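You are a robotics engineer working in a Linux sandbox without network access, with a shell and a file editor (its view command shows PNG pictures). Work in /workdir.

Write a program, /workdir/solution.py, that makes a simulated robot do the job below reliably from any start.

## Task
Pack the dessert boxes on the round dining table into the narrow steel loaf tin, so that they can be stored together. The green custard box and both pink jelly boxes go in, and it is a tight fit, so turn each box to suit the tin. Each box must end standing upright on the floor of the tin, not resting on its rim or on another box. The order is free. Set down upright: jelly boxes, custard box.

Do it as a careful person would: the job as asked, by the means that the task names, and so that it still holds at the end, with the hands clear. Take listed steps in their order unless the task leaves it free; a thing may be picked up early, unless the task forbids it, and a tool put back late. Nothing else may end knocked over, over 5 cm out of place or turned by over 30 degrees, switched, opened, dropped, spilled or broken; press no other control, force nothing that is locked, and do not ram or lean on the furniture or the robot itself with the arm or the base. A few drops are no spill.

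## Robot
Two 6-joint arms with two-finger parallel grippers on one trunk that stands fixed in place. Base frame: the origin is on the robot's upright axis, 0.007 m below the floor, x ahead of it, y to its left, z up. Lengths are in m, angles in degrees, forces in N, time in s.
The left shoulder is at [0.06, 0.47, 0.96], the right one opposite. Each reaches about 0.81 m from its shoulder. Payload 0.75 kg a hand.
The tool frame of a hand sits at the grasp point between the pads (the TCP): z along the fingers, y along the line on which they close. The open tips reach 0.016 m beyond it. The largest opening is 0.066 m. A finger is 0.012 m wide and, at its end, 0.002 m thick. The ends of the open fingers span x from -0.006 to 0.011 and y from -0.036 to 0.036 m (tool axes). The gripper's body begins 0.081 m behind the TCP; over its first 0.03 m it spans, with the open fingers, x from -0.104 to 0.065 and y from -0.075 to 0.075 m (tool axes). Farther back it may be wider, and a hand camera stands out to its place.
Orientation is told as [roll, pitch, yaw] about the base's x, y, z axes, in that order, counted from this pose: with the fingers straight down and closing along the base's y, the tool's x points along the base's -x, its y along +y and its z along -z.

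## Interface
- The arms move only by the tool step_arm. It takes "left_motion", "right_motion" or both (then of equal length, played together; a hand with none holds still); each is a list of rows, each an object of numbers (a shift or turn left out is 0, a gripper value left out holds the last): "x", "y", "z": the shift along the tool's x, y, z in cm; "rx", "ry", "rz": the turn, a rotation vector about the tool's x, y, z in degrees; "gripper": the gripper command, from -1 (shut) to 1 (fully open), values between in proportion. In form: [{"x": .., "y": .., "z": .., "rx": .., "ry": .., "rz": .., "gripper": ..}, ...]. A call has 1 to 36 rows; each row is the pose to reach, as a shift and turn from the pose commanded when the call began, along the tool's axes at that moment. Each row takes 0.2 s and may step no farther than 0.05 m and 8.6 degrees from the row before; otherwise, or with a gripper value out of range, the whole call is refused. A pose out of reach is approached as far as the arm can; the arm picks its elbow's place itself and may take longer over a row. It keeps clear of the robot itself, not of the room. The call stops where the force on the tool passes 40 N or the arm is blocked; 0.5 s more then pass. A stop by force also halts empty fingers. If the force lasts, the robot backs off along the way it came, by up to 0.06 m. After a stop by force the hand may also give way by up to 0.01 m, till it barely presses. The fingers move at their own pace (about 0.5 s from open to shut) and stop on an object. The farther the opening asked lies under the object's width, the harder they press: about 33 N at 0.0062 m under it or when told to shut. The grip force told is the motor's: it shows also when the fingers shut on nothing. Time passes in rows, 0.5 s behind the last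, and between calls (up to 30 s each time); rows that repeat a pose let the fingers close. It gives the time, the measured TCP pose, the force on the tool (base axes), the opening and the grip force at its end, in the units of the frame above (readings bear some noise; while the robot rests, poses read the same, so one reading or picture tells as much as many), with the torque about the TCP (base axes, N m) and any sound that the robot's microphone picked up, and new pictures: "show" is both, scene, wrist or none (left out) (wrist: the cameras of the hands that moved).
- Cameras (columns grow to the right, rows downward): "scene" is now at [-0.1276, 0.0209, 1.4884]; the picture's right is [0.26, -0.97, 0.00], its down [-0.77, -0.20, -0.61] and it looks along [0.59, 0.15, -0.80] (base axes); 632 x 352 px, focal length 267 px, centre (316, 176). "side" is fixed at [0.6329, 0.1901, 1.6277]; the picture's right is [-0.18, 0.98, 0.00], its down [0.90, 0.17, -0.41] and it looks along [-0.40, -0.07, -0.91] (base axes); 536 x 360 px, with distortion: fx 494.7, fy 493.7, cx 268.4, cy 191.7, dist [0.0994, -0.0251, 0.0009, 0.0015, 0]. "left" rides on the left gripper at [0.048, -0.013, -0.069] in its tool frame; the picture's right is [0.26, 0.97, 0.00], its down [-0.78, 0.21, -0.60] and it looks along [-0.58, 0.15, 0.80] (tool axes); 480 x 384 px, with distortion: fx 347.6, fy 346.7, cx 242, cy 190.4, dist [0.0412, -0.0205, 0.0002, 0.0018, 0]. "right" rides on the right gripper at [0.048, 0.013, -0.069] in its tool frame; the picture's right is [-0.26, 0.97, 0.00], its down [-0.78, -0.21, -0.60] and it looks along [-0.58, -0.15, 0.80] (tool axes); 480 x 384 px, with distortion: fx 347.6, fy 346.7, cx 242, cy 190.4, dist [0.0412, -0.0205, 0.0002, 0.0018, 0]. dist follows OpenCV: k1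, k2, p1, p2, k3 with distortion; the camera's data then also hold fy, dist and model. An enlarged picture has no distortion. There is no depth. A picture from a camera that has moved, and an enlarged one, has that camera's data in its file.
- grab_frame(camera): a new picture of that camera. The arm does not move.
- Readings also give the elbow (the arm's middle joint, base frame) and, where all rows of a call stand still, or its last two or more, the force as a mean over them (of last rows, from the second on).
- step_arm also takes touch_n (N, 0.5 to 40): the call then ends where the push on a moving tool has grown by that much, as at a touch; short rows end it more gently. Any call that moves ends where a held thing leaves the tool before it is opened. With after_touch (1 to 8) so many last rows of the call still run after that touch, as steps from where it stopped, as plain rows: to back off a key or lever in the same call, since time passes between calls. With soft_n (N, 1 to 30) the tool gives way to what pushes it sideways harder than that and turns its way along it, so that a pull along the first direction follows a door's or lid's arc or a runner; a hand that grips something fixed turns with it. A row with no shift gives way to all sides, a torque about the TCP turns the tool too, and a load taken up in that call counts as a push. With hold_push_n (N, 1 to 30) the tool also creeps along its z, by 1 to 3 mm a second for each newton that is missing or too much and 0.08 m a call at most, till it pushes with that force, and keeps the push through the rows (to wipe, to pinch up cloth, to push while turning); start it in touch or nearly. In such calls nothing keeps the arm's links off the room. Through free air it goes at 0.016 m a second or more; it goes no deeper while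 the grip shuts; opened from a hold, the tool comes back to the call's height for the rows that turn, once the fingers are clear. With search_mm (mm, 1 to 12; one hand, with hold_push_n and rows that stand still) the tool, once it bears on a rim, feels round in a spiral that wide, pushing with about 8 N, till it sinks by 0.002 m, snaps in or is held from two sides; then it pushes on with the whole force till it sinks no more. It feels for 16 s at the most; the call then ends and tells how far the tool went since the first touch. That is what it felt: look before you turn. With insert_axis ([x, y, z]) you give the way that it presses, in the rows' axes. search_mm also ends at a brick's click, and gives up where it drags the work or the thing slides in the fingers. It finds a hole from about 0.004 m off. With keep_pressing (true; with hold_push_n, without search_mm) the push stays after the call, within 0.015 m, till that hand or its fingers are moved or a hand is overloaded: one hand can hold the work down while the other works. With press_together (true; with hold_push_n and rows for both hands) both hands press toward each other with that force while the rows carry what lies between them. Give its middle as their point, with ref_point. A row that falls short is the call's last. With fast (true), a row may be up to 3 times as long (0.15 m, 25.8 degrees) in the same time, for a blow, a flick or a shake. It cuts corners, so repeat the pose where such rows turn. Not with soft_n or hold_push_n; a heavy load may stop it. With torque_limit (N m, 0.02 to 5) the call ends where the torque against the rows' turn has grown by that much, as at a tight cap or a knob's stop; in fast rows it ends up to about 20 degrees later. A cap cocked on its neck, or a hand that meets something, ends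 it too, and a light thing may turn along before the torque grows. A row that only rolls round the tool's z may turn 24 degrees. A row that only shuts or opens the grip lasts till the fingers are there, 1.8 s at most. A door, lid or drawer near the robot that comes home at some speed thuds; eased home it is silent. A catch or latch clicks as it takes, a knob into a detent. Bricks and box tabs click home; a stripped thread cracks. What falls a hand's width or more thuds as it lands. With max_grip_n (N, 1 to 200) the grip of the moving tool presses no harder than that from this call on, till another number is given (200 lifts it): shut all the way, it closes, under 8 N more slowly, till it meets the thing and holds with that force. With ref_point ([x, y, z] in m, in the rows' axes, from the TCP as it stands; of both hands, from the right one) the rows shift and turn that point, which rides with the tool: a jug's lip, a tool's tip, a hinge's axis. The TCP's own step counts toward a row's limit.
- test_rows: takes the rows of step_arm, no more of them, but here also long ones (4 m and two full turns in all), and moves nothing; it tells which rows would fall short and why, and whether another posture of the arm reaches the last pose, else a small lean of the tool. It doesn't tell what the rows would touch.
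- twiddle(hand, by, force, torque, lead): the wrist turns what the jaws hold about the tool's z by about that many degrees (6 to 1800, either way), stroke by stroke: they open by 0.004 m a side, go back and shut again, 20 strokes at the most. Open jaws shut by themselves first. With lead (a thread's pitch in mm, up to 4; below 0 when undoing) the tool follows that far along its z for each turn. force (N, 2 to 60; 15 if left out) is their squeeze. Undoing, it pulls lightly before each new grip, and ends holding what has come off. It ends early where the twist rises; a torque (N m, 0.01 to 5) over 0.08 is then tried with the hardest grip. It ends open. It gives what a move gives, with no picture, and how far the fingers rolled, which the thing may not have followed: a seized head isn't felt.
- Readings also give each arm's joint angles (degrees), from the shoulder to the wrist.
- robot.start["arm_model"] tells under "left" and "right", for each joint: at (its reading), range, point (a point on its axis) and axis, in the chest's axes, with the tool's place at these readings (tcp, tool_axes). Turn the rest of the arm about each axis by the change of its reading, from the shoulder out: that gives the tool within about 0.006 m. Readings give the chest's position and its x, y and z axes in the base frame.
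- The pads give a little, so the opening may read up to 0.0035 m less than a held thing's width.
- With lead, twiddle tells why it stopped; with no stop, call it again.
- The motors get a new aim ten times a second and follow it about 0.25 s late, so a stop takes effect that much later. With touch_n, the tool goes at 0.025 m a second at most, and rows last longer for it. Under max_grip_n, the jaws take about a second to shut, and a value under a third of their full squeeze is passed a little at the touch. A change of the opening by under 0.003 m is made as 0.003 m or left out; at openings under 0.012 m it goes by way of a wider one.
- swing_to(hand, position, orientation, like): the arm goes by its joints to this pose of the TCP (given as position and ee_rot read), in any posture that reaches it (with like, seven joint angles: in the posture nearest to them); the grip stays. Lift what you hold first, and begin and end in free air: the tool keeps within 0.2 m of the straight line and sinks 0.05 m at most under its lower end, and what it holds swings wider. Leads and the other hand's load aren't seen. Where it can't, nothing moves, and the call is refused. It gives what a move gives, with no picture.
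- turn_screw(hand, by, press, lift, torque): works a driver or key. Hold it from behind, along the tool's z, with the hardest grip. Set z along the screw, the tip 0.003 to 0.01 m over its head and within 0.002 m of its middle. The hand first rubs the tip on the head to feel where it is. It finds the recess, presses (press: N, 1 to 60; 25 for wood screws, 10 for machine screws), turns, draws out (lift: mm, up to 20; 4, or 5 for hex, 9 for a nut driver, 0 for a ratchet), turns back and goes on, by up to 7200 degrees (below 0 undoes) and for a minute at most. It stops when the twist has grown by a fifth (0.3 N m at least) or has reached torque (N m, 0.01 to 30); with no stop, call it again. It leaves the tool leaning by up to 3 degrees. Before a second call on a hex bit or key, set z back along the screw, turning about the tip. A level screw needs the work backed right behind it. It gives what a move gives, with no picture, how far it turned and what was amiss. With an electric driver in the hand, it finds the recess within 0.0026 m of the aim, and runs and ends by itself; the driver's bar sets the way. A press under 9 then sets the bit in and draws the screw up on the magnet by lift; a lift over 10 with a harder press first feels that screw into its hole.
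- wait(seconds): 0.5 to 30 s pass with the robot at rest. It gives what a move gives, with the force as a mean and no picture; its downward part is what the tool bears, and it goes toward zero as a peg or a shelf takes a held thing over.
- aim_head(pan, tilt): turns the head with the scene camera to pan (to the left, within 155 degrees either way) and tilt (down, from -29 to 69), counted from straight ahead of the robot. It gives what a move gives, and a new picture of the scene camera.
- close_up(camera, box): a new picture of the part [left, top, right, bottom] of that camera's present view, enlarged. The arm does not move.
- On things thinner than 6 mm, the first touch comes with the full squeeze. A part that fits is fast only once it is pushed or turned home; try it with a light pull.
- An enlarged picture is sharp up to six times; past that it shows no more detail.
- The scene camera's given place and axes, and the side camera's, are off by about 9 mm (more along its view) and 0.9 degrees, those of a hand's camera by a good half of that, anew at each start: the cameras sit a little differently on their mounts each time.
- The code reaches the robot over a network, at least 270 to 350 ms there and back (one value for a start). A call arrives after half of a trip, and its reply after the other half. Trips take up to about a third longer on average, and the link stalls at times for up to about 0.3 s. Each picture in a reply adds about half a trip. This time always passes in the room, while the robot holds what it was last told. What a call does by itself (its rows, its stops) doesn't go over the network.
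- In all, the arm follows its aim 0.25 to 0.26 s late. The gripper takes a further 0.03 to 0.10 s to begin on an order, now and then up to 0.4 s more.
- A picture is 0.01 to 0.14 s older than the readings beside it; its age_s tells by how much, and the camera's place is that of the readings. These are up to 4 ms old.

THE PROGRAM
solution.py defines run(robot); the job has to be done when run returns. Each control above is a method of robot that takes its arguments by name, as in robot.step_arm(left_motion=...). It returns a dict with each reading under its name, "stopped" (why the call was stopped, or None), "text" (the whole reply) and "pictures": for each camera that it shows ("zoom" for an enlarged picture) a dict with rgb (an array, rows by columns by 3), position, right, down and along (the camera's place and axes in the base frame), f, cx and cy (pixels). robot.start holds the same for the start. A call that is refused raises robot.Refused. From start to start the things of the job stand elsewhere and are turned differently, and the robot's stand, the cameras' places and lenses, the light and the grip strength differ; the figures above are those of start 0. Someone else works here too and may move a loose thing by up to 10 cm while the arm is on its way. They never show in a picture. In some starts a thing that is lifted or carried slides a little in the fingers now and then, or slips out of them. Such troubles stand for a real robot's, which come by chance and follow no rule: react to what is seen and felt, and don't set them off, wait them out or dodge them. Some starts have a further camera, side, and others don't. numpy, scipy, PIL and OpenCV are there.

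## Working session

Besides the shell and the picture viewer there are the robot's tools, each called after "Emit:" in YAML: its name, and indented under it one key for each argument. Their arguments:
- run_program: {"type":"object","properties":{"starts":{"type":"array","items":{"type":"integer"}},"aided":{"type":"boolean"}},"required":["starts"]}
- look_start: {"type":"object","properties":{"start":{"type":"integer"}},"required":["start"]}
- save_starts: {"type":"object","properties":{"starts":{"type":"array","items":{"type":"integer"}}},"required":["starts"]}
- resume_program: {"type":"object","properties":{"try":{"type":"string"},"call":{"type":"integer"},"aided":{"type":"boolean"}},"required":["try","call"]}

Start 0 reads:
t: 0.0
left_position: [0.3807, 0.3966, 0.9897]
left_ee_rot: [0.1, 0.5, 0.0]
left_ft_force: [-0.2, 0.2, 1.1]
left_torque: [-0.01, -0.02, -0.04]
left_width: 0.066
left_finger_force: 0.1
left_joint angles: [12.8, -3.7, 0.0, 107.9, 0.0, 76.3, 12.7]
left_elbow: [0.0989, 0.4608, 1.263]
right_position: [0.29, -0.0093, 1.0446]
right_ee_rot: [-0.9, 0.4, 0.1]
right_ft_force: [-1.1, -2.2, -1.5]
right_torque: [0.04, -0.02, -0.02]
right_width: 0.066
right_finger_force: 0.1
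right_joint angles: [63.5, 37.4, 0.0, 36.7, 0.0, 106.9, 63.3]
right_elbow: [0.163, -0.264, 1.162]
chest position: [0.0, 0.0, 0.9601]
chest axes: [[1.0, 0.0, 0.0], [0.0, 1.0, 0.0], [0.0, 0.0, 1.0]]
head pan, tilt: [14.8, 52.7]
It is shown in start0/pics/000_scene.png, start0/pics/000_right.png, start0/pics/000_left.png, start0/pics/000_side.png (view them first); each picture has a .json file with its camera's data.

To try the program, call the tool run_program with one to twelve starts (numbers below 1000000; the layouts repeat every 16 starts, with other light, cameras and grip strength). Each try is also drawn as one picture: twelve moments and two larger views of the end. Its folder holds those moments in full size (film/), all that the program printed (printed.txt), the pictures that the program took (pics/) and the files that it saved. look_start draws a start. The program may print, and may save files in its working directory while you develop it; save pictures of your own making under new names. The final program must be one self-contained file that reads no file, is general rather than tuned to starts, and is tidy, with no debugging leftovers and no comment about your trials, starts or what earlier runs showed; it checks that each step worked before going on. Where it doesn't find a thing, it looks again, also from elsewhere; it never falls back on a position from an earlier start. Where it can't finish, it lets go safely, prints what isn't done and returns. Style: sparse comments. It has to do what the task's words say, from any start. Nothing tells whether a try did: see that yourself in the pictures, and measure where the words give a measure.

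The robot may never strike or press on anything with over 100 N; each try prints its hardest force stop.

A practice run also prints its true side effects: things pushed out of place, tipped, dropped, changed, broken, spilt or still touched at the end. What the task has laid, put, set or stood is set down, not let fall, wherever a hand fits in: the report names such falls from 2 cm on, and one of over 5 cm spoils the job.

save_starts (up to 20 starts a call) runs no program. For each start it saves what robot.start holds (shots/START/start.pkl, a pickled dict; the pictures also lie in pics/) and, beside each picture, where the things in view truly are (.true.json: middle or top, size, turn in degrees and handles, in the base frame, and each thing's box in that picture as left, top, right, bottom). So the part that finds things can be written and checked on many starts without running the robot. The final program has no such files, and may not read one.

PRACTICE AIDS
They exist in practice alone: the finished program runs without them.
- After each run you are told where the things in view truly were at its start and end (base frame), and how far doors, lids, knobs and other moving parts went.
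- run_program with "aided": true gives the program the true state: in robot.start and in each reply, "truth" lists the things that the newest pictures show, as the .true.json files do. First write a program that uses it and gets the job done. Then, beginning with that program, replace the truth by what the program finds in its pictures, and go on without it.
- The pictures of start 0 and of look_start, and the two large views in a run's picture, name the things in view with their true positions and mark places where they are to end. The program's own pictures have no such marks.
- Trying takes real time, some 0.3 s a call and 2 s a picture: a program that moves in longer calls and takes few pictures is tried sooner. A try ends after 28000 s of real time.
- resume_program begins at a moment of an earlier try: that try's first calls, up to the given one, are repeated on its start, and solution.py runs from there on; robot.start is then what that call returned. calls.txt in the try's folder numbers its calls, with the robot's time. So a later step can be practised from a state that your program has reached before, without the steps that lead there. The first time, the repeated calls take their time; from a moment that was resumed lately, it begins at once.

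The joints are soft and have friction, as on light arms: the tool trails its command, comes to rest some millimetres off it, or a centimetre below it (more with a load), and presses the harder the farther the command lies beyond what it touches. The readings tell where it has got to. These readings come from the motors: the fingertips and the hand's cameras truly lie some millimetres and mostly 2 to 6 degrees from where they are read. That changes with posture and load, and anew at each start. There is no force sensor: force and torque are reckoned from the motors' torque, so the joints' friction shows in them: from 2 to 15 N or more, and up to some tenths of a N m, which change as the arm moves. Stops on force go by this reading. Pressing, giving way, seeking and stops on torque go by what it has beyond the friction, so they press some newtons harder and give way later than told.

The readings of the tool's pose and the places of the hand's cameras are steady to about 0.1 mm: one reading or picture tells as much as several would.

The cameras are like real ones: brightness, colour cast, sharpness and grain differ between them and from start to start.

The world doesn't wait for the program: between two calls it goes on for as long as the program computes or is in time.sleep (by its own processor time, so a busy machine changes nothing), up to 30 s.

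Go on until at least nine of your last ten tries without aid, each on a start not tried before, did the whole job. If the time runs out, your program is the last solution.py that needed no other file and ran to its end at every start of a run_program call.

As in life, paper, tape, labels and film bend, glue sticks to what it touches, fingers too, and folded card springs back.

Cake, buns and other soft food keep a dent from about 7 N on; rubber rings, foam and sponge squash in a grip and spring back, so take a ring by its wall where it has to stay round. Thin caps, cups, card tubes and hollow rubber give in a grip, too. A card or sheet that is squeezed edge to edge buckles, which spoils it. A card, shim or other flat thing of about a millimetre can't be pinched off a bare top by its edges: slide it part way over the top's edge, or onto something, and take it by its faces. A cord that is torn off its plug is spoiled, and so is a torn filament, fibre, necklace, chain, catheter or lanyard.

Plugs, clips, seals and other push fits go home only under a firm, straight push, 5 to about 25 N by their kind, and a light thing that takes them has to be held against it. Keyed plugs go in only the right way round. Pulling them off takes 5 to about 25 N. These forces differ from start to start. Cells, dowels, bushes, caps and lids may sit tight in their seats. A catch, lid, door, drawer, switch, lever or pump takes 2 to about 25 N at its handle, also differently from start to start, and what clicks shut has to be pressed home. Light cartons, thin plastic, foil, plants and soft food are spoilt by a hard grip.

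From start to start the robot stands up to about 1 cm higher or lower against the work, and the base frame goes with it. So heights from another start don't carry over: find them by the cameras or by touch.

```bash
cd /workdir; ls -laR . | head -50; cat start0/pics/*.json; nproc; python3 -V; pip list 2>/dev/null
```

```text
.:
total 16
drwxr-xr-x  4 agent agent 4096 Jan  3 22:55 .
drwxr-xr-x 22 root  root  4096 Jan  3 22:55 ..
drwxr-xr-x  2 agent agent 4096 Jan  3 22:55 pics
drwxr-xr-x  3 agent agent 4096 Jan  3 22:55 start0

./pics:
total 8
drwxr-xr-x 2 agent agent 4096 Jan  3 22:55 .
drwxr-xr-x 4 agent agent 4096 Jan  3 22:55 ..

./start0:
total 12
drwxr-xr-x 3 agent agent 4096 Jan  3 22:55 .
drwxr-xr-x 4 agent agent 4096 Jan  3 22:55 ..
drwxr-xr-x 2 agent agent 4096 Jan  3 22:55 pics

./start0/pics:
total 976
drwxr-xr-x 2 agent agent   4096 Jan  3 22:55 .
drwxr-xr-x 3 agent agent   4096 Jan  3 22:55 ..
-rw-r--r-- 1 agent agent    273 Jan  1  1970 000_left.json
-rw-r--r-- 1 agent agent 229328 Jan  1  1970 000_left.png
-rw-r--r-- 1 agent agent    276 Jan  1  1970 000_right.json
-rw-r--r-- 1 agent agent 219296 Jan  1  1970 000_right.png
-rw-r--r-- 1 agent agent    199 Jan  1  1970 000_scene.json
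-rw-r--r-- 1 agent agent 288405 Jan  1  1970 000_scene.png
-rw-r--r-- 1 agent agent    274 Jan  1  1970 000_side.json
-rw-r--r-- 1 agent agent 229873 Jan  1  1970 000_side.png
{"position": [0.333, 0.3839, 1.0587], "right": [-0.2543, 0.9671, 0.002], "down": [0.781, 0.2041, 0.5902], "along": [0.5704, 0.1517, -0.8073], "f": 347.6, "cx": 242.0, "cy": 190.4, "fy": 346.7, "dist": [0.0412, -0.0205, 0.0002, 0.0018, 0], "model": "radial", "age_s": 0.093}{"position": [0.2427, 0.0048, 1.1152], "right": [0.255, 0.9668, -0.0175], "down": [0.7797, -0.1949, 0.595], "along": [0.5718, -0.1654, -0.8036], "f": 347.6, "cx": 242.0, "cy": 190.4, "fy": 346.7, "dist": [0.0412, -0.0205, 0.0002, 0.0018, 0], "model": "radial", "age_s": 0.094}{"position": [-0.1276, 0.0209, 1.4884], "right": [0.2551, -0.9669, 0.0], "down": [-0.7693, -0.2029, -0.6058], "along": [0.5858, 0.1545, -0.7956], "f": 267.1, "cx": 316.0, "cy": 176.0, "age_s": 0.096}{"position": [0.6329, 0.1901, 1.6277], "right": [-0.1837, 0.983, 0.0], "down": [0.8984, 0.1679, -0.4057], "along": [-0.3988, -0.0745, -0.914], "f": 494.7, "cx": 268.4, "cy": 191.7, "fy": 493.7, "dist": [0.0994, -0.0251, 0.0009, 0.0015, 0], "model": "radial", "age_s": 0.089}2
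Python 3.13.15
```

View /workdir/start0/pics/000_scene.png

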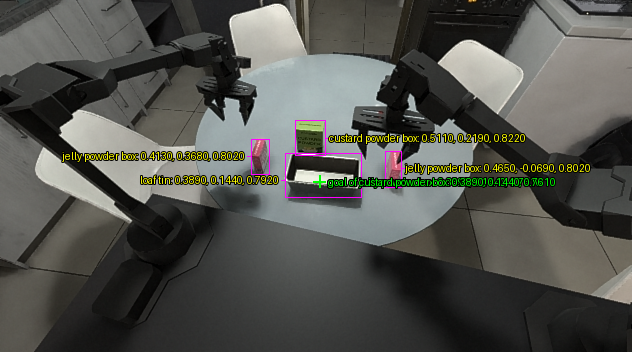

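View /workdir/start0/pics/000_right.png

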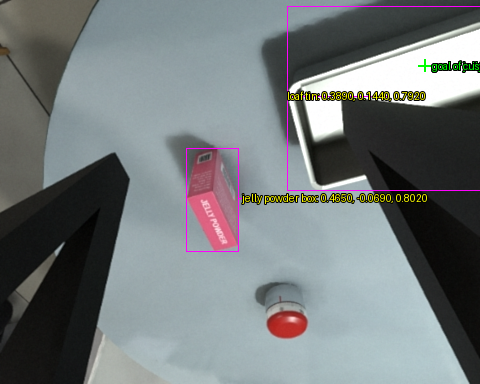

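View /workdir/start0/pics/000_left.png

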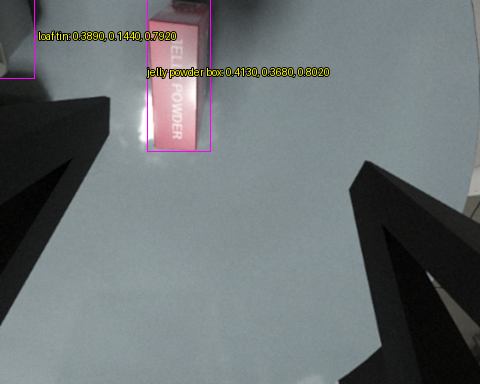

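View /workdir/start0/pics/000_side.png

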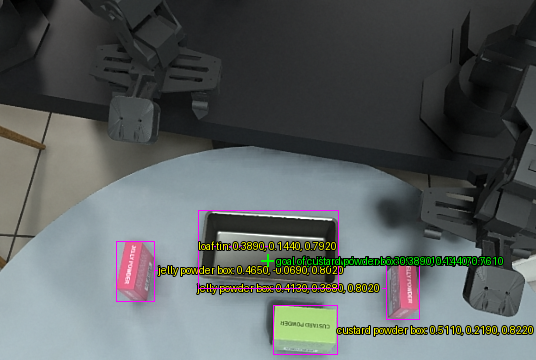

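Emit:
save_starts:
  starts: [0,1,2,3,4,5,6,7,8,9,10,11,12,13,14,15,16,17,18,19]

```text
shots/0: start.pkl, pics/000_scene.true.json, pics/000_right.true.json, pics/000_left.true.json, pics/000_side.true.json
shots/1: start.pkl, pics/000_scene.true.json, pics/000_right.true.json, pics/000_left.true.json, pics/000_side.true.json
shots/2: start.pkl, pics/000_scene.true.json, pics/000_right.true.json, pics/000_left.true.json, pics/000_side.true.json
shots/3: start.pkl, pics/000_scene.true.json, pics/000_right.true.json, pics/000_left.true.json, pics/000_side.true.json
shots/4: start.pkl, pics/000_scene.true.json, pics/000_right.true.json, pics/000_left.true.json, pics/000_side.true.json
shots/5: start.pkl, pics/000_scene.true.json, pics/000_right.true.json, pics/000_left.true.json, pics/000_side.true.json
shots/6: start.pkl, pics/000_scene.true.json, pics/000_right.true.json, pics/000_left.true.json, pics/000_side.true.json
shots/7: start.pkl, pics/000_scene.true.json, pics/000_right.true.json, pics/000_left.true.json, pics/000_side.true.json
shots/8: start.pkl, pics/000_scene.true.json, pics/000_right.true.json, pics/000_left.true.json, pics/000_side.true.json
shots/9: start.pkl, pics/000_scene.true.json, pics/000_right.true.json, pics/000_left.true.json, pics/000_side.true.json
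shots/10: start.pkl, pics/000_scene.true.json, pics/000_right.true.json, pics/000_left.true.json, pics/000_side.true.json
shots/11: start.pkl, pics/000_scene.true.json, pics/000_right.true.json, pics/000_left.true.json, pics/000_side.true.json
shots/12: start.pkl, pics/000_scene.true.json, pics/000_right.true.json, pics/000_left.true.json, pics/000_side.true.json
shots/13: start.pkl, pics/000_scene.true.json, pics/000_right.true.json, pics/000_left.true.json, pics/000_side.true.json
shots/14: start.pkl, pics/000_scene.true.json, pics/000_right.true.json, pics/000_left.true.json, pics/000_side.true.json
shots/15: start.pkl, pics/000_scene.true.json, pics/000_right.true.json, pics/000_left.true.json, pics/000_side.true.json
shots/16: start.pkl, pics/000_scene.true.json, pics/000_right.true.json, pics/000_left.true.json, pics/000_side.true.json
shots/17: start.pkl, pics/000_scene.true.json, pics/000_right.true.json, pics/000_left.true.json, pics/000_side.true.json
shots/18: start.pkl, pics/000_scene.true.json, pics/000_right.true.json, pics/000_left.true.json, pics/000_side.true.json
shots/19: start.pkl, pics/000_scene.true.json, pics/000_right.true.json, pics/000_left.true.json, pics/000_side.true.json
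```

```bash
cd /workdir; cat > summ.py <<'E'
import pickle,json,sys,glob,numpy as np
from PIL import Image
for s in range(20):
    d=pickle.load(open(f'shots/{s}/start.pkl','rb'))
    t=json.load(open(f'shots/{s}/pics/000_scene.true.json'))
    print('---',s,list(d['pictures']),d['left_position'],d['left_ee_rot'],d['right_position'],d['right_ee_rot'],d['head pan, tilt'],d['pictures']['scene']['position'],d['pictures']['scene']['f'],d['pictures']['scene']['rgb'].shape,d['pictures']['left']['f'],d['pictures']['left']['rgb'].shape, d['pictures']['side']['position'] if 'side' in d['pictures'] else None)
    for x in t['things']:
        print('   ',x['name'],x.get('centre',x.get('top')),x['size'],x['yaw'],x.get('foot_top_z'))
for cam in ['scene','side']:
  for part in range(2):
    ims=[Image.fromarray(pickle.load(open(f'shots/{s}/start.pkl','rb'))['pictures'][cam]['rgb']) for s in range(part*9,part*9+9)]
    W=max(i.width for i in ims);H=max(i.height for i in ims)
    M=Image.new('RGB',(W*3,H*3))
    for k,i in enumerate(ims): M.paste(i,(k%3*W,k//3*H))
    M.save(f'pics/m_{cam}{part}.png')
E
python3 summ.py
```

```text
--- 0 ['scene', 'right', 'left', 'side'] [0.3807, 0.3966, 0.9897] [0.1, 0.5, 0.0] [0.29, -0.0093, 1.0446] [-0.9, 0.4, 0.1] [14.8, 52.7] [-0.1276  0.0209  1.4884] 267.1 (352, 632, 3) 347.6 (384, 480, 3) [0.6329 0.1901 1.6277]
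    jelly powder box [0.413, 0.368, 0.802] [0.078, 0.028, 0.09] 7.0 [0.757, 0.847]
    loaf tin [0.389, 0.144, 0.761] [0.088, 0.198] 7.0 None
    jelly powder box [0.465, -0.069, 0.802] [0.078, 0.028, 0.09] 7.0 [0.757, 0.847]
    custard powder box [0.511, 0.219, 0.822] [0.09, 0.048, 0.13] -83.0 [0.757, 0.887]
    loaf tin [0.389, 0.144, 0.792] [0.11, 0.22, 0.07] 7.0 [0.757, 0.827]
--- 1 ['scene', 'right', 'left', 'side'] [0.3684, 0.197, 1.0064] [0.5, 0.6, 0.0] [0.2812, -0.071, 1.0686] [-0.6, 0.3, 0.1] [-1.6, 59.1] [-0.1328 -0.002   1.4796] 268.8 (352, 632, 3) 347.6 (384, 480, 3) [ 0.4544 -0.0698  1.6403]
    jelly powder box [0.378, 0.277, 0.8] [0.078, 0.028, 0.09] 3.0 [0.755, 0.845]
    loaf tin [0.34, 0.055, 0.759] [0.088, 0.198] 3.0 None
    jelly powder box [0.401, -0.162, 0.8] [0.078, 0.028, 0.09] 3.0 [0.755, 0.845]
    custard powder box [0.466, 0.122, 0.82] [0.09, 0.048, 0.13] -87.0 [0.755, 0.885]
    loaf tin [0.34, 0.055, 0.79] [0.11, 0.22, 0.07] 3.0 [0.755, 0.825]
    round dining table [0.639, 0.071, 0.378] [1.06, 1.06, 0.754] -87.0 [0.001, 0.755]
--- 2 ['scene', 'right', 'left', 'side'] [0.325, 0.1407, 0.9987] [0.6, 0.4, -0.1] [0.3249, -0.1413, 1.03] [-0.6, 0.4, 0.1] [16.2, 44.6] [-0.1199  0.0253  1.5006] 249.3 (352, 632, 3) 347.6 (384, 480, 3) [0.4117 0.1655 1.9957]
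    jelly powder box [0.43, 0.245, 0.79] [0.078, 0.028, 0.09] -3.0 [0.745, 0.835]
    loaf tin [0.367, 0.028, 0.749] [0.088, 0.198] -3.0 None
    jelly powder box [0.404, -0.194, 0.79] [0.078, 0.028, 0.09] -3.0 [0.745, 0.835]
    custard powder box [0.5, 0.081, 0.81] [0.09, 0.048, 0.13] -93.0 [0.745, 0.875]
    loaf tin [0.367, 0.028, 0.78] [0.11, 0.22, 0.07] -3.0 [0.745, 0.815]Traceback (most recent call last):
  File "/workdir/summ.py", line 8, in <module>
    print('   ',x['name'],x.get('centre',x.get('top')),x['size'],x['yaw'],x.get('foot_top_z'))
                                                       ~^^^^^^^^
KeyError: 'size'
```

```bash
cd /workdir; cat > summ.py <<'E'
import pickle,json,sys,glob,numpy as np
from PIL import Image
for s in range(20):
    d=pickle.load(open(f'shots/{s}/start.pkl','rb'))
    t=json.load(open(f'shots/{s}/pics/000_scene.true.json'))
    print('---',s,d['left_position'],d['right_position'],d['head pan, tilt'],d['pictures']['scene']['position'],d['pictures']['scene']['f'],d['pictures']['left']['f'], d['pictures']['side']['position'] if 'side' in d['pictures'] else None)
    print('   ',' | '.join(f"{x['name'][:12]} {x.get('centre',x.get('top'))} {x.get('size') if x['name'][:5] not in ('jelly','custa','loaf ') or x.get('size') not in ([0.078, 0.028, 0.09],[0.09, 0.048, 0.13],[0.11, 0.22, 0.07]) else ''} {x.get('yaw')}" for x in t['things'] if x.get('size')!=[0.088, 0.198]))
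for cam in ['scene','side']:
  for part in range(2):
    ps=[pickle.load(open(f'shots/{s}/start.pkl','rb'))['pictures'] for s in range(part*9,part*9+9)]
    ims=[Image.fromarray(p[cam]['rgb']) for p in ps if cam in p]
    W=max(i.width for i in ims);H=max(i.height for i in ims)
    M=Image.new('RGB',(W*3,H*3))
    for k,i in enumerate(ims): M.paste(i,(k%3*W,k//3*H))
    M.save(f'pics/m_{cam}{part}.png')
E
python3 summ.py
```

```text
--- 0 [0.3807, 0.3966, 0.9897] [0.29, -0.0093, 1.0446] [14.8, 52.7] [-0.1276  0.0209  1.4884] 267.1 347.6 [0.6329 0.1901 1.6277]
    jelly powder [0.413, 0.368, 0.802]  7.0 | jelly powder [0.465, -0.069, 0.802]  7.0 | custard powd [0.511, 0.219, 0.822]  -83.0 | loaf tin [0.389, 0.144, 0.792]  7.0
--- 1 [0.3684, 0.197, 1.0064] [0.2812, -0.071, 1.0686] [-1.6, 59.1] [-0.1328 -0.002   1.4796] 268.8 347.6 [ 0.4544 -0.0698  1.6403]
    jelly powder [0.378, 0.277, 0.8]  3.0 | jelly powder [0.401, -0.162, 0.8]  3.0 | custard powd [0.466, 0.122, 0.82]  -87.0 | loaf tin [0.34, 0.055, 0.79]  3.0 | round dining [0.639, 0.071, 0.378] [1.06, 1.06, 0.754] -87.0
--- 2 [0.325, 0.1407, 0.9987] [0.3249, -0.1413, 1.03] [16.2, 44.6] [-0.1199  0.0253  1.5006] 249.3 347.6 [0.4117 0.1655 1.9957]
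    jelly powder [0.43, 0.245, 0.79]  -3.0 | jelly powder [0.404, -0.194, 0.79]  -3.0 | custard powd [0.5, 0.081, 0.81]  -93.0 | loaf tin [0.367, 0.028, 0.78]  -3.0 | kitchen time [0.655, -0.189, 0.793] None None | kitchen time [0.655, -0.189, 0.763] [0.062, 0.062, 0.034] -93.0
--- 3 [0.4095, 0.2769, 0.9788] [0.276, -0.0889, 1.0704] [-15.0, 47.1] [-0.1218 -0.0229  1.4967] 246.9 347.6 [ 0.3583 -0.0665  1.6567]
    jelly powder [0.425, 0.253, 0.793]  0.0 | jelly powder [0.424, -0.187, 0.793]  0.0 | custard powd [0.505, 0.092, 0.813]  -90.0 | loaf tin [0.375, 0.033, 0.783]  0.0
--- 4 [0.4269, 0.3254, 1.0412] [0.3499, -0.0522, 0.9744] [15.7, 58.9] [-0.1352  0.0202  1.4799] 248.0 347.6 [ 0.4924 -0.0287  1.6341]
    jelly powder [0.351, 0.318, 0.788]  5.0 | jelly powder [0.388, -0.12, 0.788]  5.0 | custard powd [0.444, 0.165, 0.808]  -85.0 | loaf tin [0.32, 0.095, 0.778]  5.0 | kitchen time [0.635, -0.079, 0.79] None None | kitchen time [0.635, -0.079, 0.76] [0.062, 0.062, 0.034] -85.0 | round dining [0.619, 0.12, 0.365] [1.06, 1.06, 0.754] -85.0
--- 5 [0.4428, 0.4067, 1.065] [0.3534, -0.0208, 0.9904] [6.8, 42.7] [-0.1152  0.011   1.5037] 280.6 347.6 [0.4994 0.0996 1.6733]
    jelly powder [0.468, 0.339, 0.785]  4.0 | jelly powder [0.496, -0.1, 0.785]  4.0 | custard powd [0.558, 0.185, 0.805]  -86.0 | loaf tin [0.432, 0.117, 0.775]  4.0 | kitchen time [0.744, -0.064, 0.788] None None
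--- 6 [0.3272, 0.1371, 1.0184] [0.3404, -0.0968, 1.0088] [-14.4, 43.1] [-0.1178 -0.023   1.503 ] 271.5 347.6 [0.5084 0.0574 1.6208]
    jelly powder [0.408, 0.224, 0.792]  4.0 | jelly powder [0.439, -0.215, 0.792]  4.0 | custard powd [0.499, 0.07, 0.812]  -86.0 | loaf tin [0.374, 0.001, 0.782]  4.0 | kitchen time [0.687, -0.178, 0.794] None None | kitchen time [0.687, -0.178, 0.764] [0.062, 0.062, 0.034] -86.0
--- 7 [0.3276, 0.3289, 1.0137] [0.2892, -0.016, 1.0442] [16.0, 55.2] [-0.1308  0.0219  1.4849] 285.5 347.6 [0.5804 0.0807 1.6136]
    jelly powder [0.375, 0.33, 0.792]  2.0 | jelly powder [0.391, -0.11, 0.792]  2.0 | custard powd [0.461, 0.173, 0.812]  -88.0 | loaf tin [0.333, 0.108, 0.782]  2.0 | kitchen time [0.64, -0.081, 0.794] None None
--- 8 [0.3346, 0.2516, 1.0417] [0.2844, -0.0592, 1.0786] [10.8, 39.5] [-0.1135  0.0179  1.509 ] 224.1 347.6 [0.4725 0.0501 1.6619]
    jelly powder [0.473, 0.319, 0.797]  4.0 | jelly powder [0.505, -0.119, 0.797]  4.0 | custard powd [0.564, 0.166, 0.817]  -86.0 | loaf tin [0.439, 0.096, 0.787]  4.0
--- 9 [0.3619, 0.2101, 1.0235] [0.3485, -0.0617, 1.0092] [24.4, 46.2] [-0.1258  0.0368  1.4981] 249.8 347.6 [ 0.4341 -0.0024  1.6552]
    jelly powder [0.447, 0.289, 0.787]  -2.0 | jelly powder [0.429, -0.15, 0.787]  -2.0 | custard powd [0.52, 0.126, 0.807]  -92.0 | loaf tin [0.388, 0.072, 0.777]  -2.0 | kitchen time [0.679, -0.141, 0.79] None None | kitchen time [0.679, -0.141, 0.759] [0.062, 0.062, 0.034] -92.0
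--- 10 [0.352, 0.2252, 1.0361] [0.3469, -0.0718, 1.0101] [13.5, 44.1] [-0.1183  0.0213  1.5015] 240.9 347.6 [0.4419 0.0788 1.9964]
    jelly powder [0.381, 0.262, 0.79]  0.0 | jelly powder [0.381, -0.178, 0.79]  0.0 | custard powd [0.461, 0.102, 0.81]  -90.0 | loaf tin [0.331, 0.042, 0.78]  0.0 | kitchen time [0.631, -0.158, 0.793] None None | kitchen time [0.631, -0.158, 0.762] [0.062, 0.062, 0.034] -90.0 | round dining [0.631, 0.042, 0.368] [1.06, 1.06, 0.754] -90.0
--- 11 [0.3849, 0.3661, 1.0073] [0.3495, -0.0541, 0.9969] [17.9, 57.1] [-0.1339  0.0237  1.4823] 272.7 347.6 [0.4729 0.2278 1.6614]
    jelly powder [0.414, 0.326, 0.801]  4.0 | jelly powder [0.444, -0.113, 0.801]  4.0 | custard powd [0.505, 0.172, 0.821]  -86.0 | loaf tin [0.379, 0.103, 0.791]  4.0 | kitchen time [0.692, -0.077, 0.804] None None | kitchen time [0.692, -0.077, 0.774] [0.062, 0.062, 0.034] -86.0
--- 12 [0.3467, 0.2756, 0.9846] [0.3487, -0.0607, 0.9817] [-2.1, 51.4] [-0.1234 -0.0031  1.4903] 285.1 347.6 [ 0.4579 -0.0596  1.6322]
    jelly powder [0.365, 0.293, 0.794]  5.0 | jelly powder [0.407, -0.145, 0.794]  5.0 | custard powd [0.46, 0.142, 0.814]  -85.0 | loaf tin [0.336, 0.07, 0.784]  5.0 | kitchen time [0.654, -0.101, 0.797] None None | kitchen time [0.654, -0.101, 0.766] [0.062, 0.062, 0.034] -85.0 | round dining [0.635, 0.098, 0.372] [1.06, 1.06, 0.754] -85.0
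--- 13 [0.3333, 0.2527, 1.0352] [0.2892, -0.0032, 0.9477] [-6.8, 40.7] [-0.1134 -0.011   1.507 ] 255.2 347.6 [0.6491 0.0788 1.6073]
    jelly powder [0.423, 0.349, 0.795]  5.0 | jelly powder [0.457, -0.09, 0.795]  5.0 | custard powd [0.515, 0.196, 0.815]  -85.0 | loaf tin [0.39, 0.126, 0.785]  5.0 | kitchen time [0.705, -0.05, 0.797] None None
--- 14 [0.3246, 0.141, 1.0318] [0.2759, -0.0896, 1.0653] [3.8, 60.4] [-0.1346  0.0048  1.478 ] 284.9 347.6 [0.4862 0.0577 1.9921]
    jelly powder [0.416, 0.247, 0.788]  -3.0 | jelly powder [0.393, -0.192, 0.788]  -3.0 | custard powd [0.488, 0.083, 0.808]  -93.0 | loaf tin [0.355, 0.03, 0.778]  -3.0
--- 15 [0.2684, 0.1113, 1.0668] [0.2709, -0.1044, 1.0781] [15.3, 53.6] [-0.1288  0.0214  1.4871] 213.0 347.6 [0.4824 0.1583 1.6421]
    jelly powder [0.46, 0.183, 0.803]  7.0 | jelly powder [0.511, -0.254, 0.803]  7.0 | custard powd [0.558, 0.033, 0.823]  -83.0 | loaf tin [0.436, -0.042, 0.793]  7.0
--- 16 [0.3966, 0.3559, 1.054] [0.3535, -0.0173, 0.9931] [9.7, 47.3] [-0.1202  0.0148  1.4964] 236.5 347.6 [0.6205 0.0956 1.6225]
    jelly powder [0.413, 0.368, 0.798]  7.0 | jelly powder [0.465, -0.069, 0.798]  7.0 | custard powd [0.511, 0.219, 0.818]  -83.0 | loaf tin [0.389, 0.144, 0.788]  7.0 | kitchen time [0.711, -0.019, 0.8] None None | kitchen time [0.711, -0.019, 0.77] [0.062, 0.062, 0.034] -83.0
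--- 17 [0.3041, 0.1819, 1.0698] [0.3376, -0.1067, 1.0166] [18.9, 45.4] [-0.1219  0.029   1.4994] 238.2 347.6 [0.3946 0.1556 1.652 ]
    jelly powder [0.378, 0.277, 0.801]  3.0 | jelly powder [0.401, -0.162, 0.801]  3.0 | custard powd [0.466, 0.122, 0.821]  -87.0 | loaf tin [0.34, 0.055, 0.791]  3.0 | kitchen time [0.65, -0.129, 0.804] None None | kitchen time [0.65, -0.129, 0.773] [0.062, 0.062, 0.034] -87.0
--- 18 [0.3721, 0.1918, 1.0265] [0.326, -0.1388, 1.0186] [-11.0, 46.4] [-0.1197 -0.0169  1.4978] 270.5 347.6 [0.3761 0.215  1.628 ]
    jelly powder [0.43, 0.245, 0.787]  -3.0 | jelly powder [0.404, -0.194, 0.787]  -3.0 | custard powd [0.5, 0.081, 0.807]  -93.0 | loaf tin [0.367, 0.028, 0.777]  -3.0 | kitchen time [0.655, -0.189, 0.79] None None | kitchen time [0.655, -0.189, 0.76] [0.062, 0.062, 0.034] -93.0
--- 19 [0.358, 0.2167, 1.0521] [0.2804, -0.0735, 1.0404] [9.2, 51.3] [-0.1243  0.0133  1.4905] 283.8 347.6 [0.4179 0.0538 1.655 ]
    jelly powder [0.425, 0.253, 0.796]  0.0 | jelly powder [0.424, -0.187, 0.796]  0.0 | custard powd [0.505, 0.093, 0.816]  -90.0 | loaf tin [0.375, 0.033, 0.786]  0.0
```

View /workdir/pics/m_scene0.png

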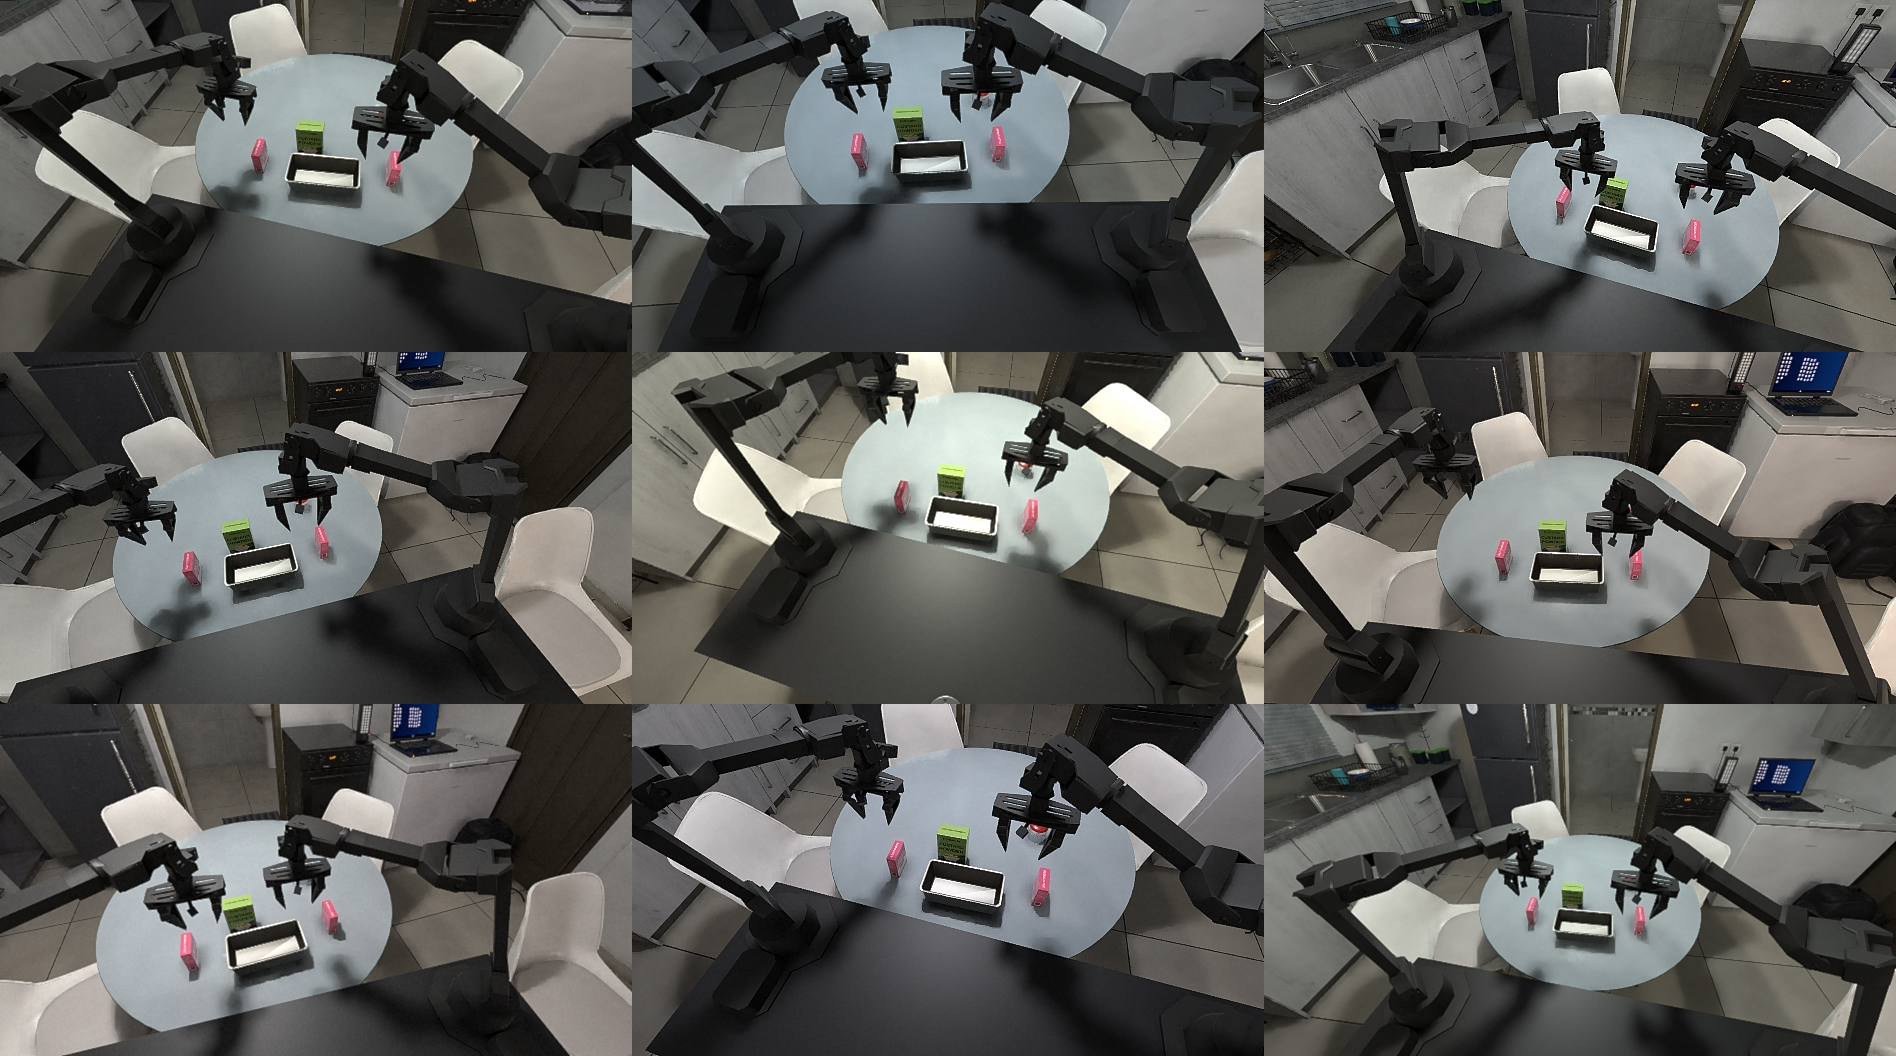

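View /workdir/pics/m_scene1.png

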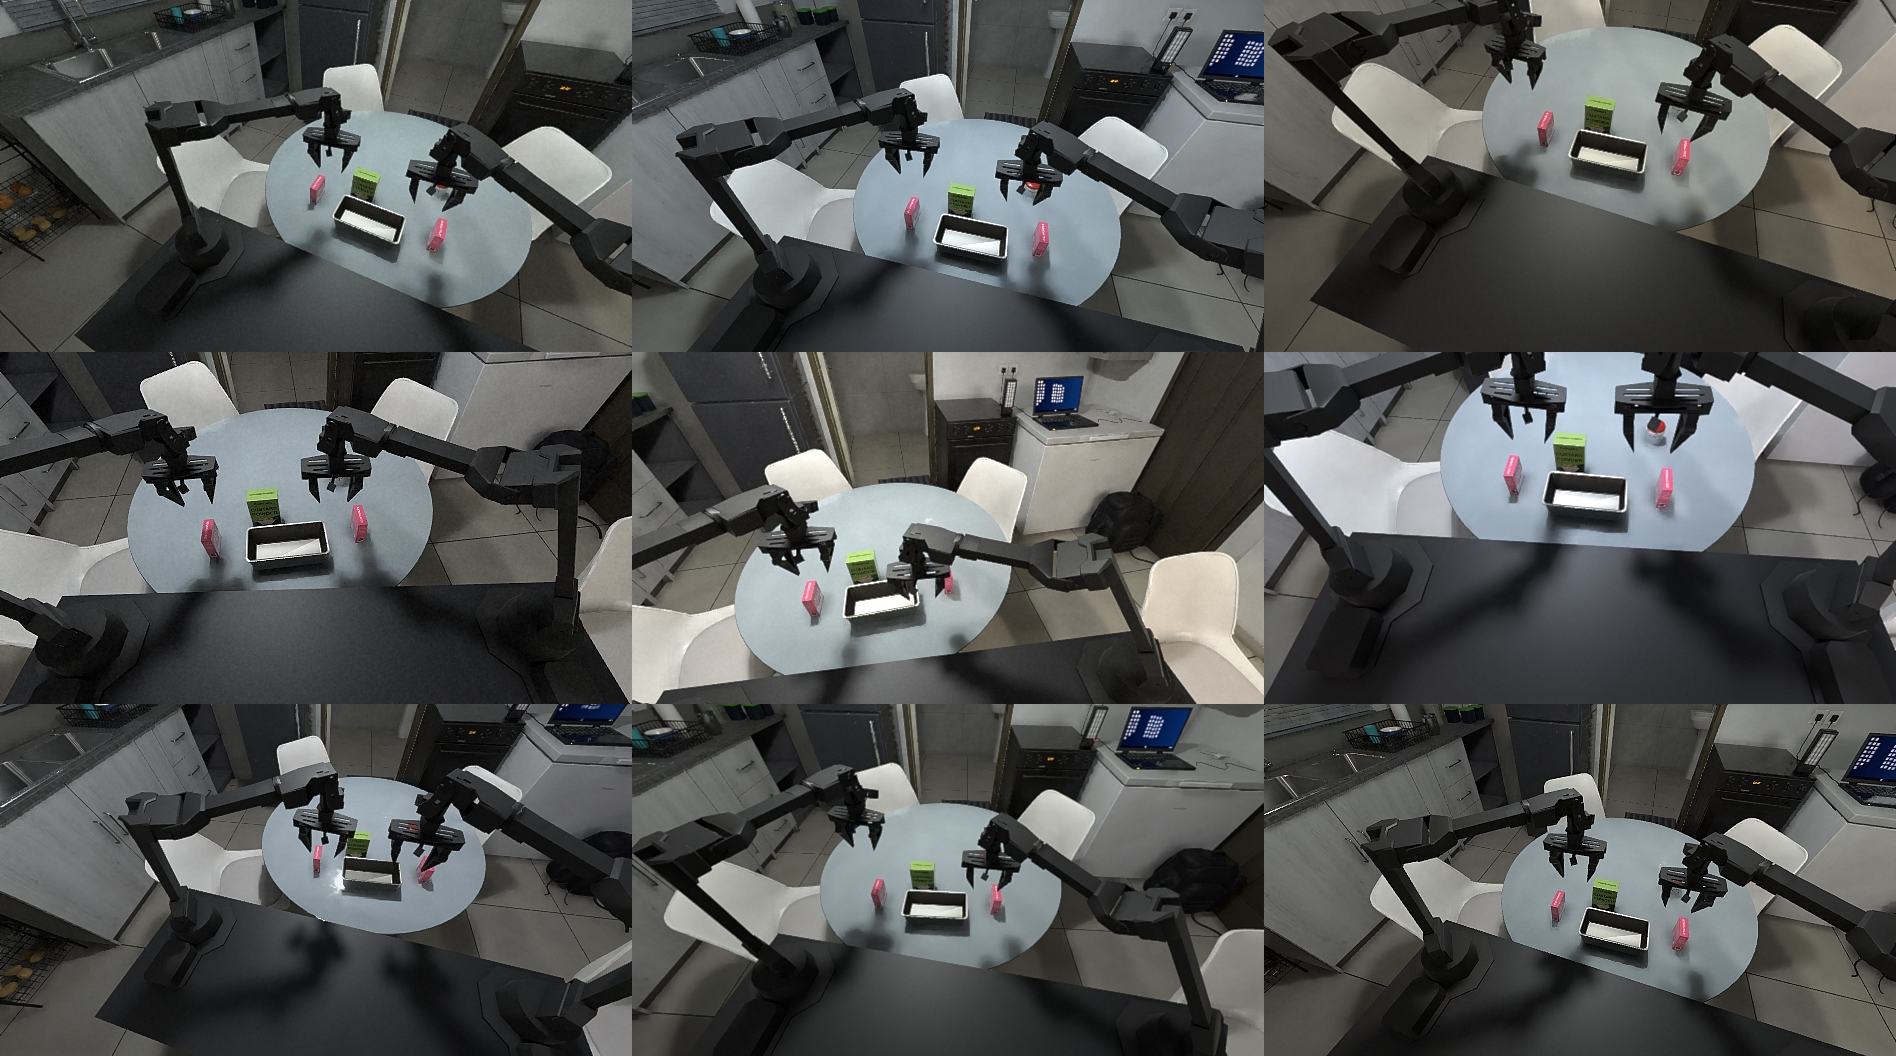

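```bash
cd /workdir; cat > solution.py <<'E'
import numpy as np, pickle
from scipy.spatial.transform import Rotation as Rot
R0=np.diag([-1.,1,-1])
def rpy(a): return Rot.from_euler('xyz',a,degrees=True).as_matrix()@R0
LOG=[]
def run(robot):
    st={'r':robot.start}
    def rec(tag,r):
        LOG.append((tag,r))
        if 'left_position' in r: st['r']=r
        return r
    def move(h,p,a,g=None,step=0.04,**kw):
        r=st['r']; p0=np.array(r[h+'_position']); Rm=rpy(r[h+'_ee_rot'])
        d=Rm.T@(np.array(p)-p0); w=Rot.from_matrix(Rm.T@rpy(a)).as_rotvec(degrees=True)
        n=int(max(1,np.ceil(np.linalg.norm(d)/step),np.ceil(np.linalg.norm(w)/8)))
        rows=[]
        for i in range(1,n+1):
            s=i/n; row=dict(zip(['x','y','z','rx','ry','rz'],map(float,[*(d*s*100),*(w*s)])))
            if g is not None: row['gripper']=g
            rows.append(row)
        r=rec('move',robot.step_arm(**{h+'_motion':rows},**kw))
        print(h,'t',r['t'],'to',np.round(p,4),a,'got',r[h+'_position'],r[h+'_ee_rot'],'F',r[h+'_ft_force'],'w',r[h+'_width'],r[h+'_finger_force'],r['stopped'])
        return r
    def zoom(p,half=55,cam='scene'):
        c=robot.start['pictures'][cam]; d=np.array(p)-c['position']
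        u=c['cx']+c['f']*(d@c['right'])/(d@c['along']); v=c['cy']+c['f']*(d@c['down'])/(d@c['along'])
        r=rec('zoom',robot.close_up(camera=cam,box=[int(u-half),int(v-half*0.7),int(u+half),int(v+half*0.7)]))
        return r
    rec('start',robot.start)
    T=robot.start['truth']
    print(T)
    if isinstance(T,dict): T=T['things']
    tin=[t for t in T if t['name']=='loaf tin' and 'centre' in t][0]
    J=sorted([t for t in T if t['name'].startswith('jelly')],key=lambda t:-t['centre'][1])
    C=[t for t in T if t['name'].startswith('cust')][0]
    try:
        move('right',[0.3,-0.3,1.05],[0,0,0])
        r=zoom(tin['centre']); print(r['text'],{k:(v if k!='rgb' else v.shape) for k,v in r['pictures']['zoom'].items()}, list(r))
        zoom(C['centre'],40); zoom(J[0]['centre'],40); zoom(tin['centre'],90,'side')
        tc=np.array(tin['centre'])
        move('left',tc+[-0.09,0,0.17],[0,0,0],show='wrist')
        move('left',tc+[-0.03,0,0.12],[0,0,0],show='wrist')
        move('left',tc+[0,0.09,0.17],[0,0,-90],show='wrist')
        move('left',tc+[0,0.05,0.12],[0,0,-90],show='wrist')
        j=np.array(J[0]['centre']); y=J[0]['yaw']
        move('left',j+[-0.06,0,0.16],[0,0,y],show='wrist')
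        move('left',j+[0,0,0.09],[0,0,y]);move('left',j+[0,0,0.09],[0,0,y],show='wrist')
        zoom(j+[0,0,0.05],50)
        move('left',j+[0,0,0.035],[0,0,y],step=0.015);move('left',j+[0,0,0.035],[0,0,y],show='wrist')
        zoom(j+[0,0,0.03],45)
        r=rec('grip',robot.step_arm(left_motion=[{'gripper':-1}],max_grip_n=12,show='wrist')); print(r['text'])
        move('left',j+[0,0,0.13],[0,0,y],show='wrist'); r=zoom(j+[0,0,0.11],45); print(r['truth'])
        move('left',tc+[0,0.05,0.14],[0,0,y],show='wrist'); r=zoom(tc+[0,0,0.05],60); print(r['truth'])
        move('left',tc+[0,0.05,0.14],[0,0,y-90],show='wrist'); r=zoom(tc+[0,0,0.05],60); print(r['truth'])
        move('left',tc+[0,-0.05,0.14],[0,0,y-90],show='wrist'); r=zoom(tc+[0,0,0.05],60); print(r['truth'])
        r=move('left',tc+[0,-0.05,0.035],[0,0,y-90],step=0.005,touch_n=6,show='wrist'); print(r['text']); r=zoom(tc+[0,0,0.03],60); print(r['truth'])
        r=rec('open',robot.step_arm(left_motion=[{'gripper':0.2}],show='wrist')); print(r['text'])
        move('left',np.array(r['left_position'])+[0,0,0.1],[0,0,y-90],show='wrist')
    finally:
        pickle.dump(LOG,open('log.pkl','wb'))
E
```

```text
(no output)
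```

Emit:
run_program:
  starts: [0]
  aided: true

```text
start 0: the program ran to its end; ended at 43 s after 29 calls; force stops 0; side effects: jelly powder box was dropped, not set down; jelly powder box was let fall 8 cm into its place; picture: runs/002_start0/film.png
truly, at the start (base frame, m): jelly powder box middle [0.413, 0.368, 0.802], turned 7.0 degrees; loaf tin top [0.389, 0.144, 0.761], turned 7.0 degrees; jelly powder box middle [0.465, -0.069, 0.802], turned 7.0 degrees; custard powder box middle [0.511, 0.219, 0.822], turned -83.0 degrees; loaf tin middle [0.389, 0.144, 0.792], turned 7.0 degrees
truly, at the end (base frame, m): jelly powder box middle [0.367, 0.098, 0.807], turned -83.0 degrees; loaf tin top [0.389, 0.144, 0.761], turned 7.0 degrees; jelly powder box middle [0.465, -0.069, 0.802], turned 7.0 degrees; custard powder box middle [0.511, 0.219, 0.822], turned -83.0 degrees; loaf tin middle [0.389, 0.144, 0.792], turned 7.0 degrees; kitchen timer dial middle [0.711, -0.02, 0.805], turned to 0.0 degrees (shut 0.0, open 355.0); kitchen timer middle [0.711, -0.02, 0.774], turned -83.0 degrees; round dining table middle [0.687, 0.179, 0.38], turned -83.0 degrees
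truly, parts that move: kitchen timer dial turns from 0 (shut) to 355 (open) degrees: 0 at the start, 0 to 0 on the way, 0 at the end
t_elbow: [0.0559, -0.4731, 1.266]
left joints allow a turn about the tool's z of: [140.0, -210.0]
chest position: [0.0, 0.0, 0.9601]
chest axes: [[1.0, 0.0, 0.0], [0.0, 1.0, 0.0], [0.0, 0.0, 1.0]]
head pan, tilt: [14.8, 52.7]
stopped in row 4 (left hand): the force on the tool changed by as much as was asked; the commanded pose now lies on the row's line, as far along as the tool got
[{'name': 'jelly powder box', 'centre': [0.391, 0.1, 0.891], 'size': [0.078, 0.028, 0.09], 'yaw': -86.0, 'tilt': 2, 'foot_top_z': [0.845, 0.936]}, {'name': 'loaf tin', 'top': [0.389, 0.144, 0.761], 'size': [0.088, 0.198], 'yaw': 7.0}, {'name': 'jelly powder box', 'centre': [0.465, -0.069, 0.802], 'size': [0.078, 0.028, 0.09], 'yaw': 7.0, 'tilt': 0, 'foot_top_z': [0.757, 0.847]}, {'name': 'custard powder box', 'centre': [0.511, 0.219, 0.822], 'size': [0.09, 0.048, 0.13], 'yaw': -83.0, 'tilt': 0, 'foot_top_z': [0.757, 0.887]}, {'name': 'loaf tin', 'centre': [0.389, 0.144, 0.792], 'size': [0.11, 0.22, 0.07], 'yaw': 7.0, 'tilt': 0, 'foot_top_z': [0.757, 0.827]}, {'name': 'kitchen timer dial', 'centre': [0.711, -0.02, 0.805], 'moves': 'turns', 'axis': [0.0, 0.0, -1.0], 'pivot': [0.711, -0.02, 0.796], 'now': 0.0, 'shut_open': [0.0, 355.0]}, {'name': 'kitchen timer', 'centre': [0.711, -0.02, 0.774], 'size': [0.062, 0.062, 0.034], 'yaw': -83.0, 'tilt': 0, 'foot_top_z': [0.757, 0.791]}, {'name': 'round dining table', 'centre': [0.687, 0.179, 0.38], 'size': [1.06, 1.06, 0.754], 'yaw': -83.0, 'tilt': 0, 'foot_top_z': [0.002, 0.757]}]
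t: 40.9
left_position: [0.3894, 0.095, 0.9245]
left_ee_rot: [-0.3, 0.6, -83.8]
left_ft_force: [-5.1, 6.3, -3.8]
left_mean force: [-5.15, 6.31, -4.08]
left_torque: [-0.24, -0.39, -0.02]
left_width: 0.0394
left_finger_force: 0.0
left_joint angles: [48.7, 31.5, 0.0, 70.1, -0.1, 79.1, -35.1]
left_elbow: [0.1972, 0.314, 1.1849]
right_position: [0.3014, -0.301, 1.0492]
right_ee_rot: [0.6, 0.4, 0.0]
right_ft_force: [5.6, 4.5, 5.1]
right_mean force: [4.83, 4.15, 5.62]
right_torque: [-0.33, 0.33, 0.01]
right_width: 0.066
right_finger_force: 0.1
right_joint angles: [34.5, -12.1, 0.0, 105.4, 0.7, 86.8, 34.4]
right_elbow: [0.0559, -0.4731, 1.266]
left joints allow a turn about the tool's z of: [140.0, -210.0]
chest position: [0.0, 0.0, 0.9601]
chest axes: [[1.0, 0.0, 0.0], [0.0, 1.0, 0.0], [0.0, 0.0, 1.0]]
head pan, tilt: [14.8, 52.7]
left t 42.7 to [0.3894 0.095  1.0245] [0, 0, -83.0] got [0.3885, 0.0929, 1.0134] [-0.8, 1.2, -82.9] F [0.9, 0.0, -7.9] w 0.0394 0.1 None
```

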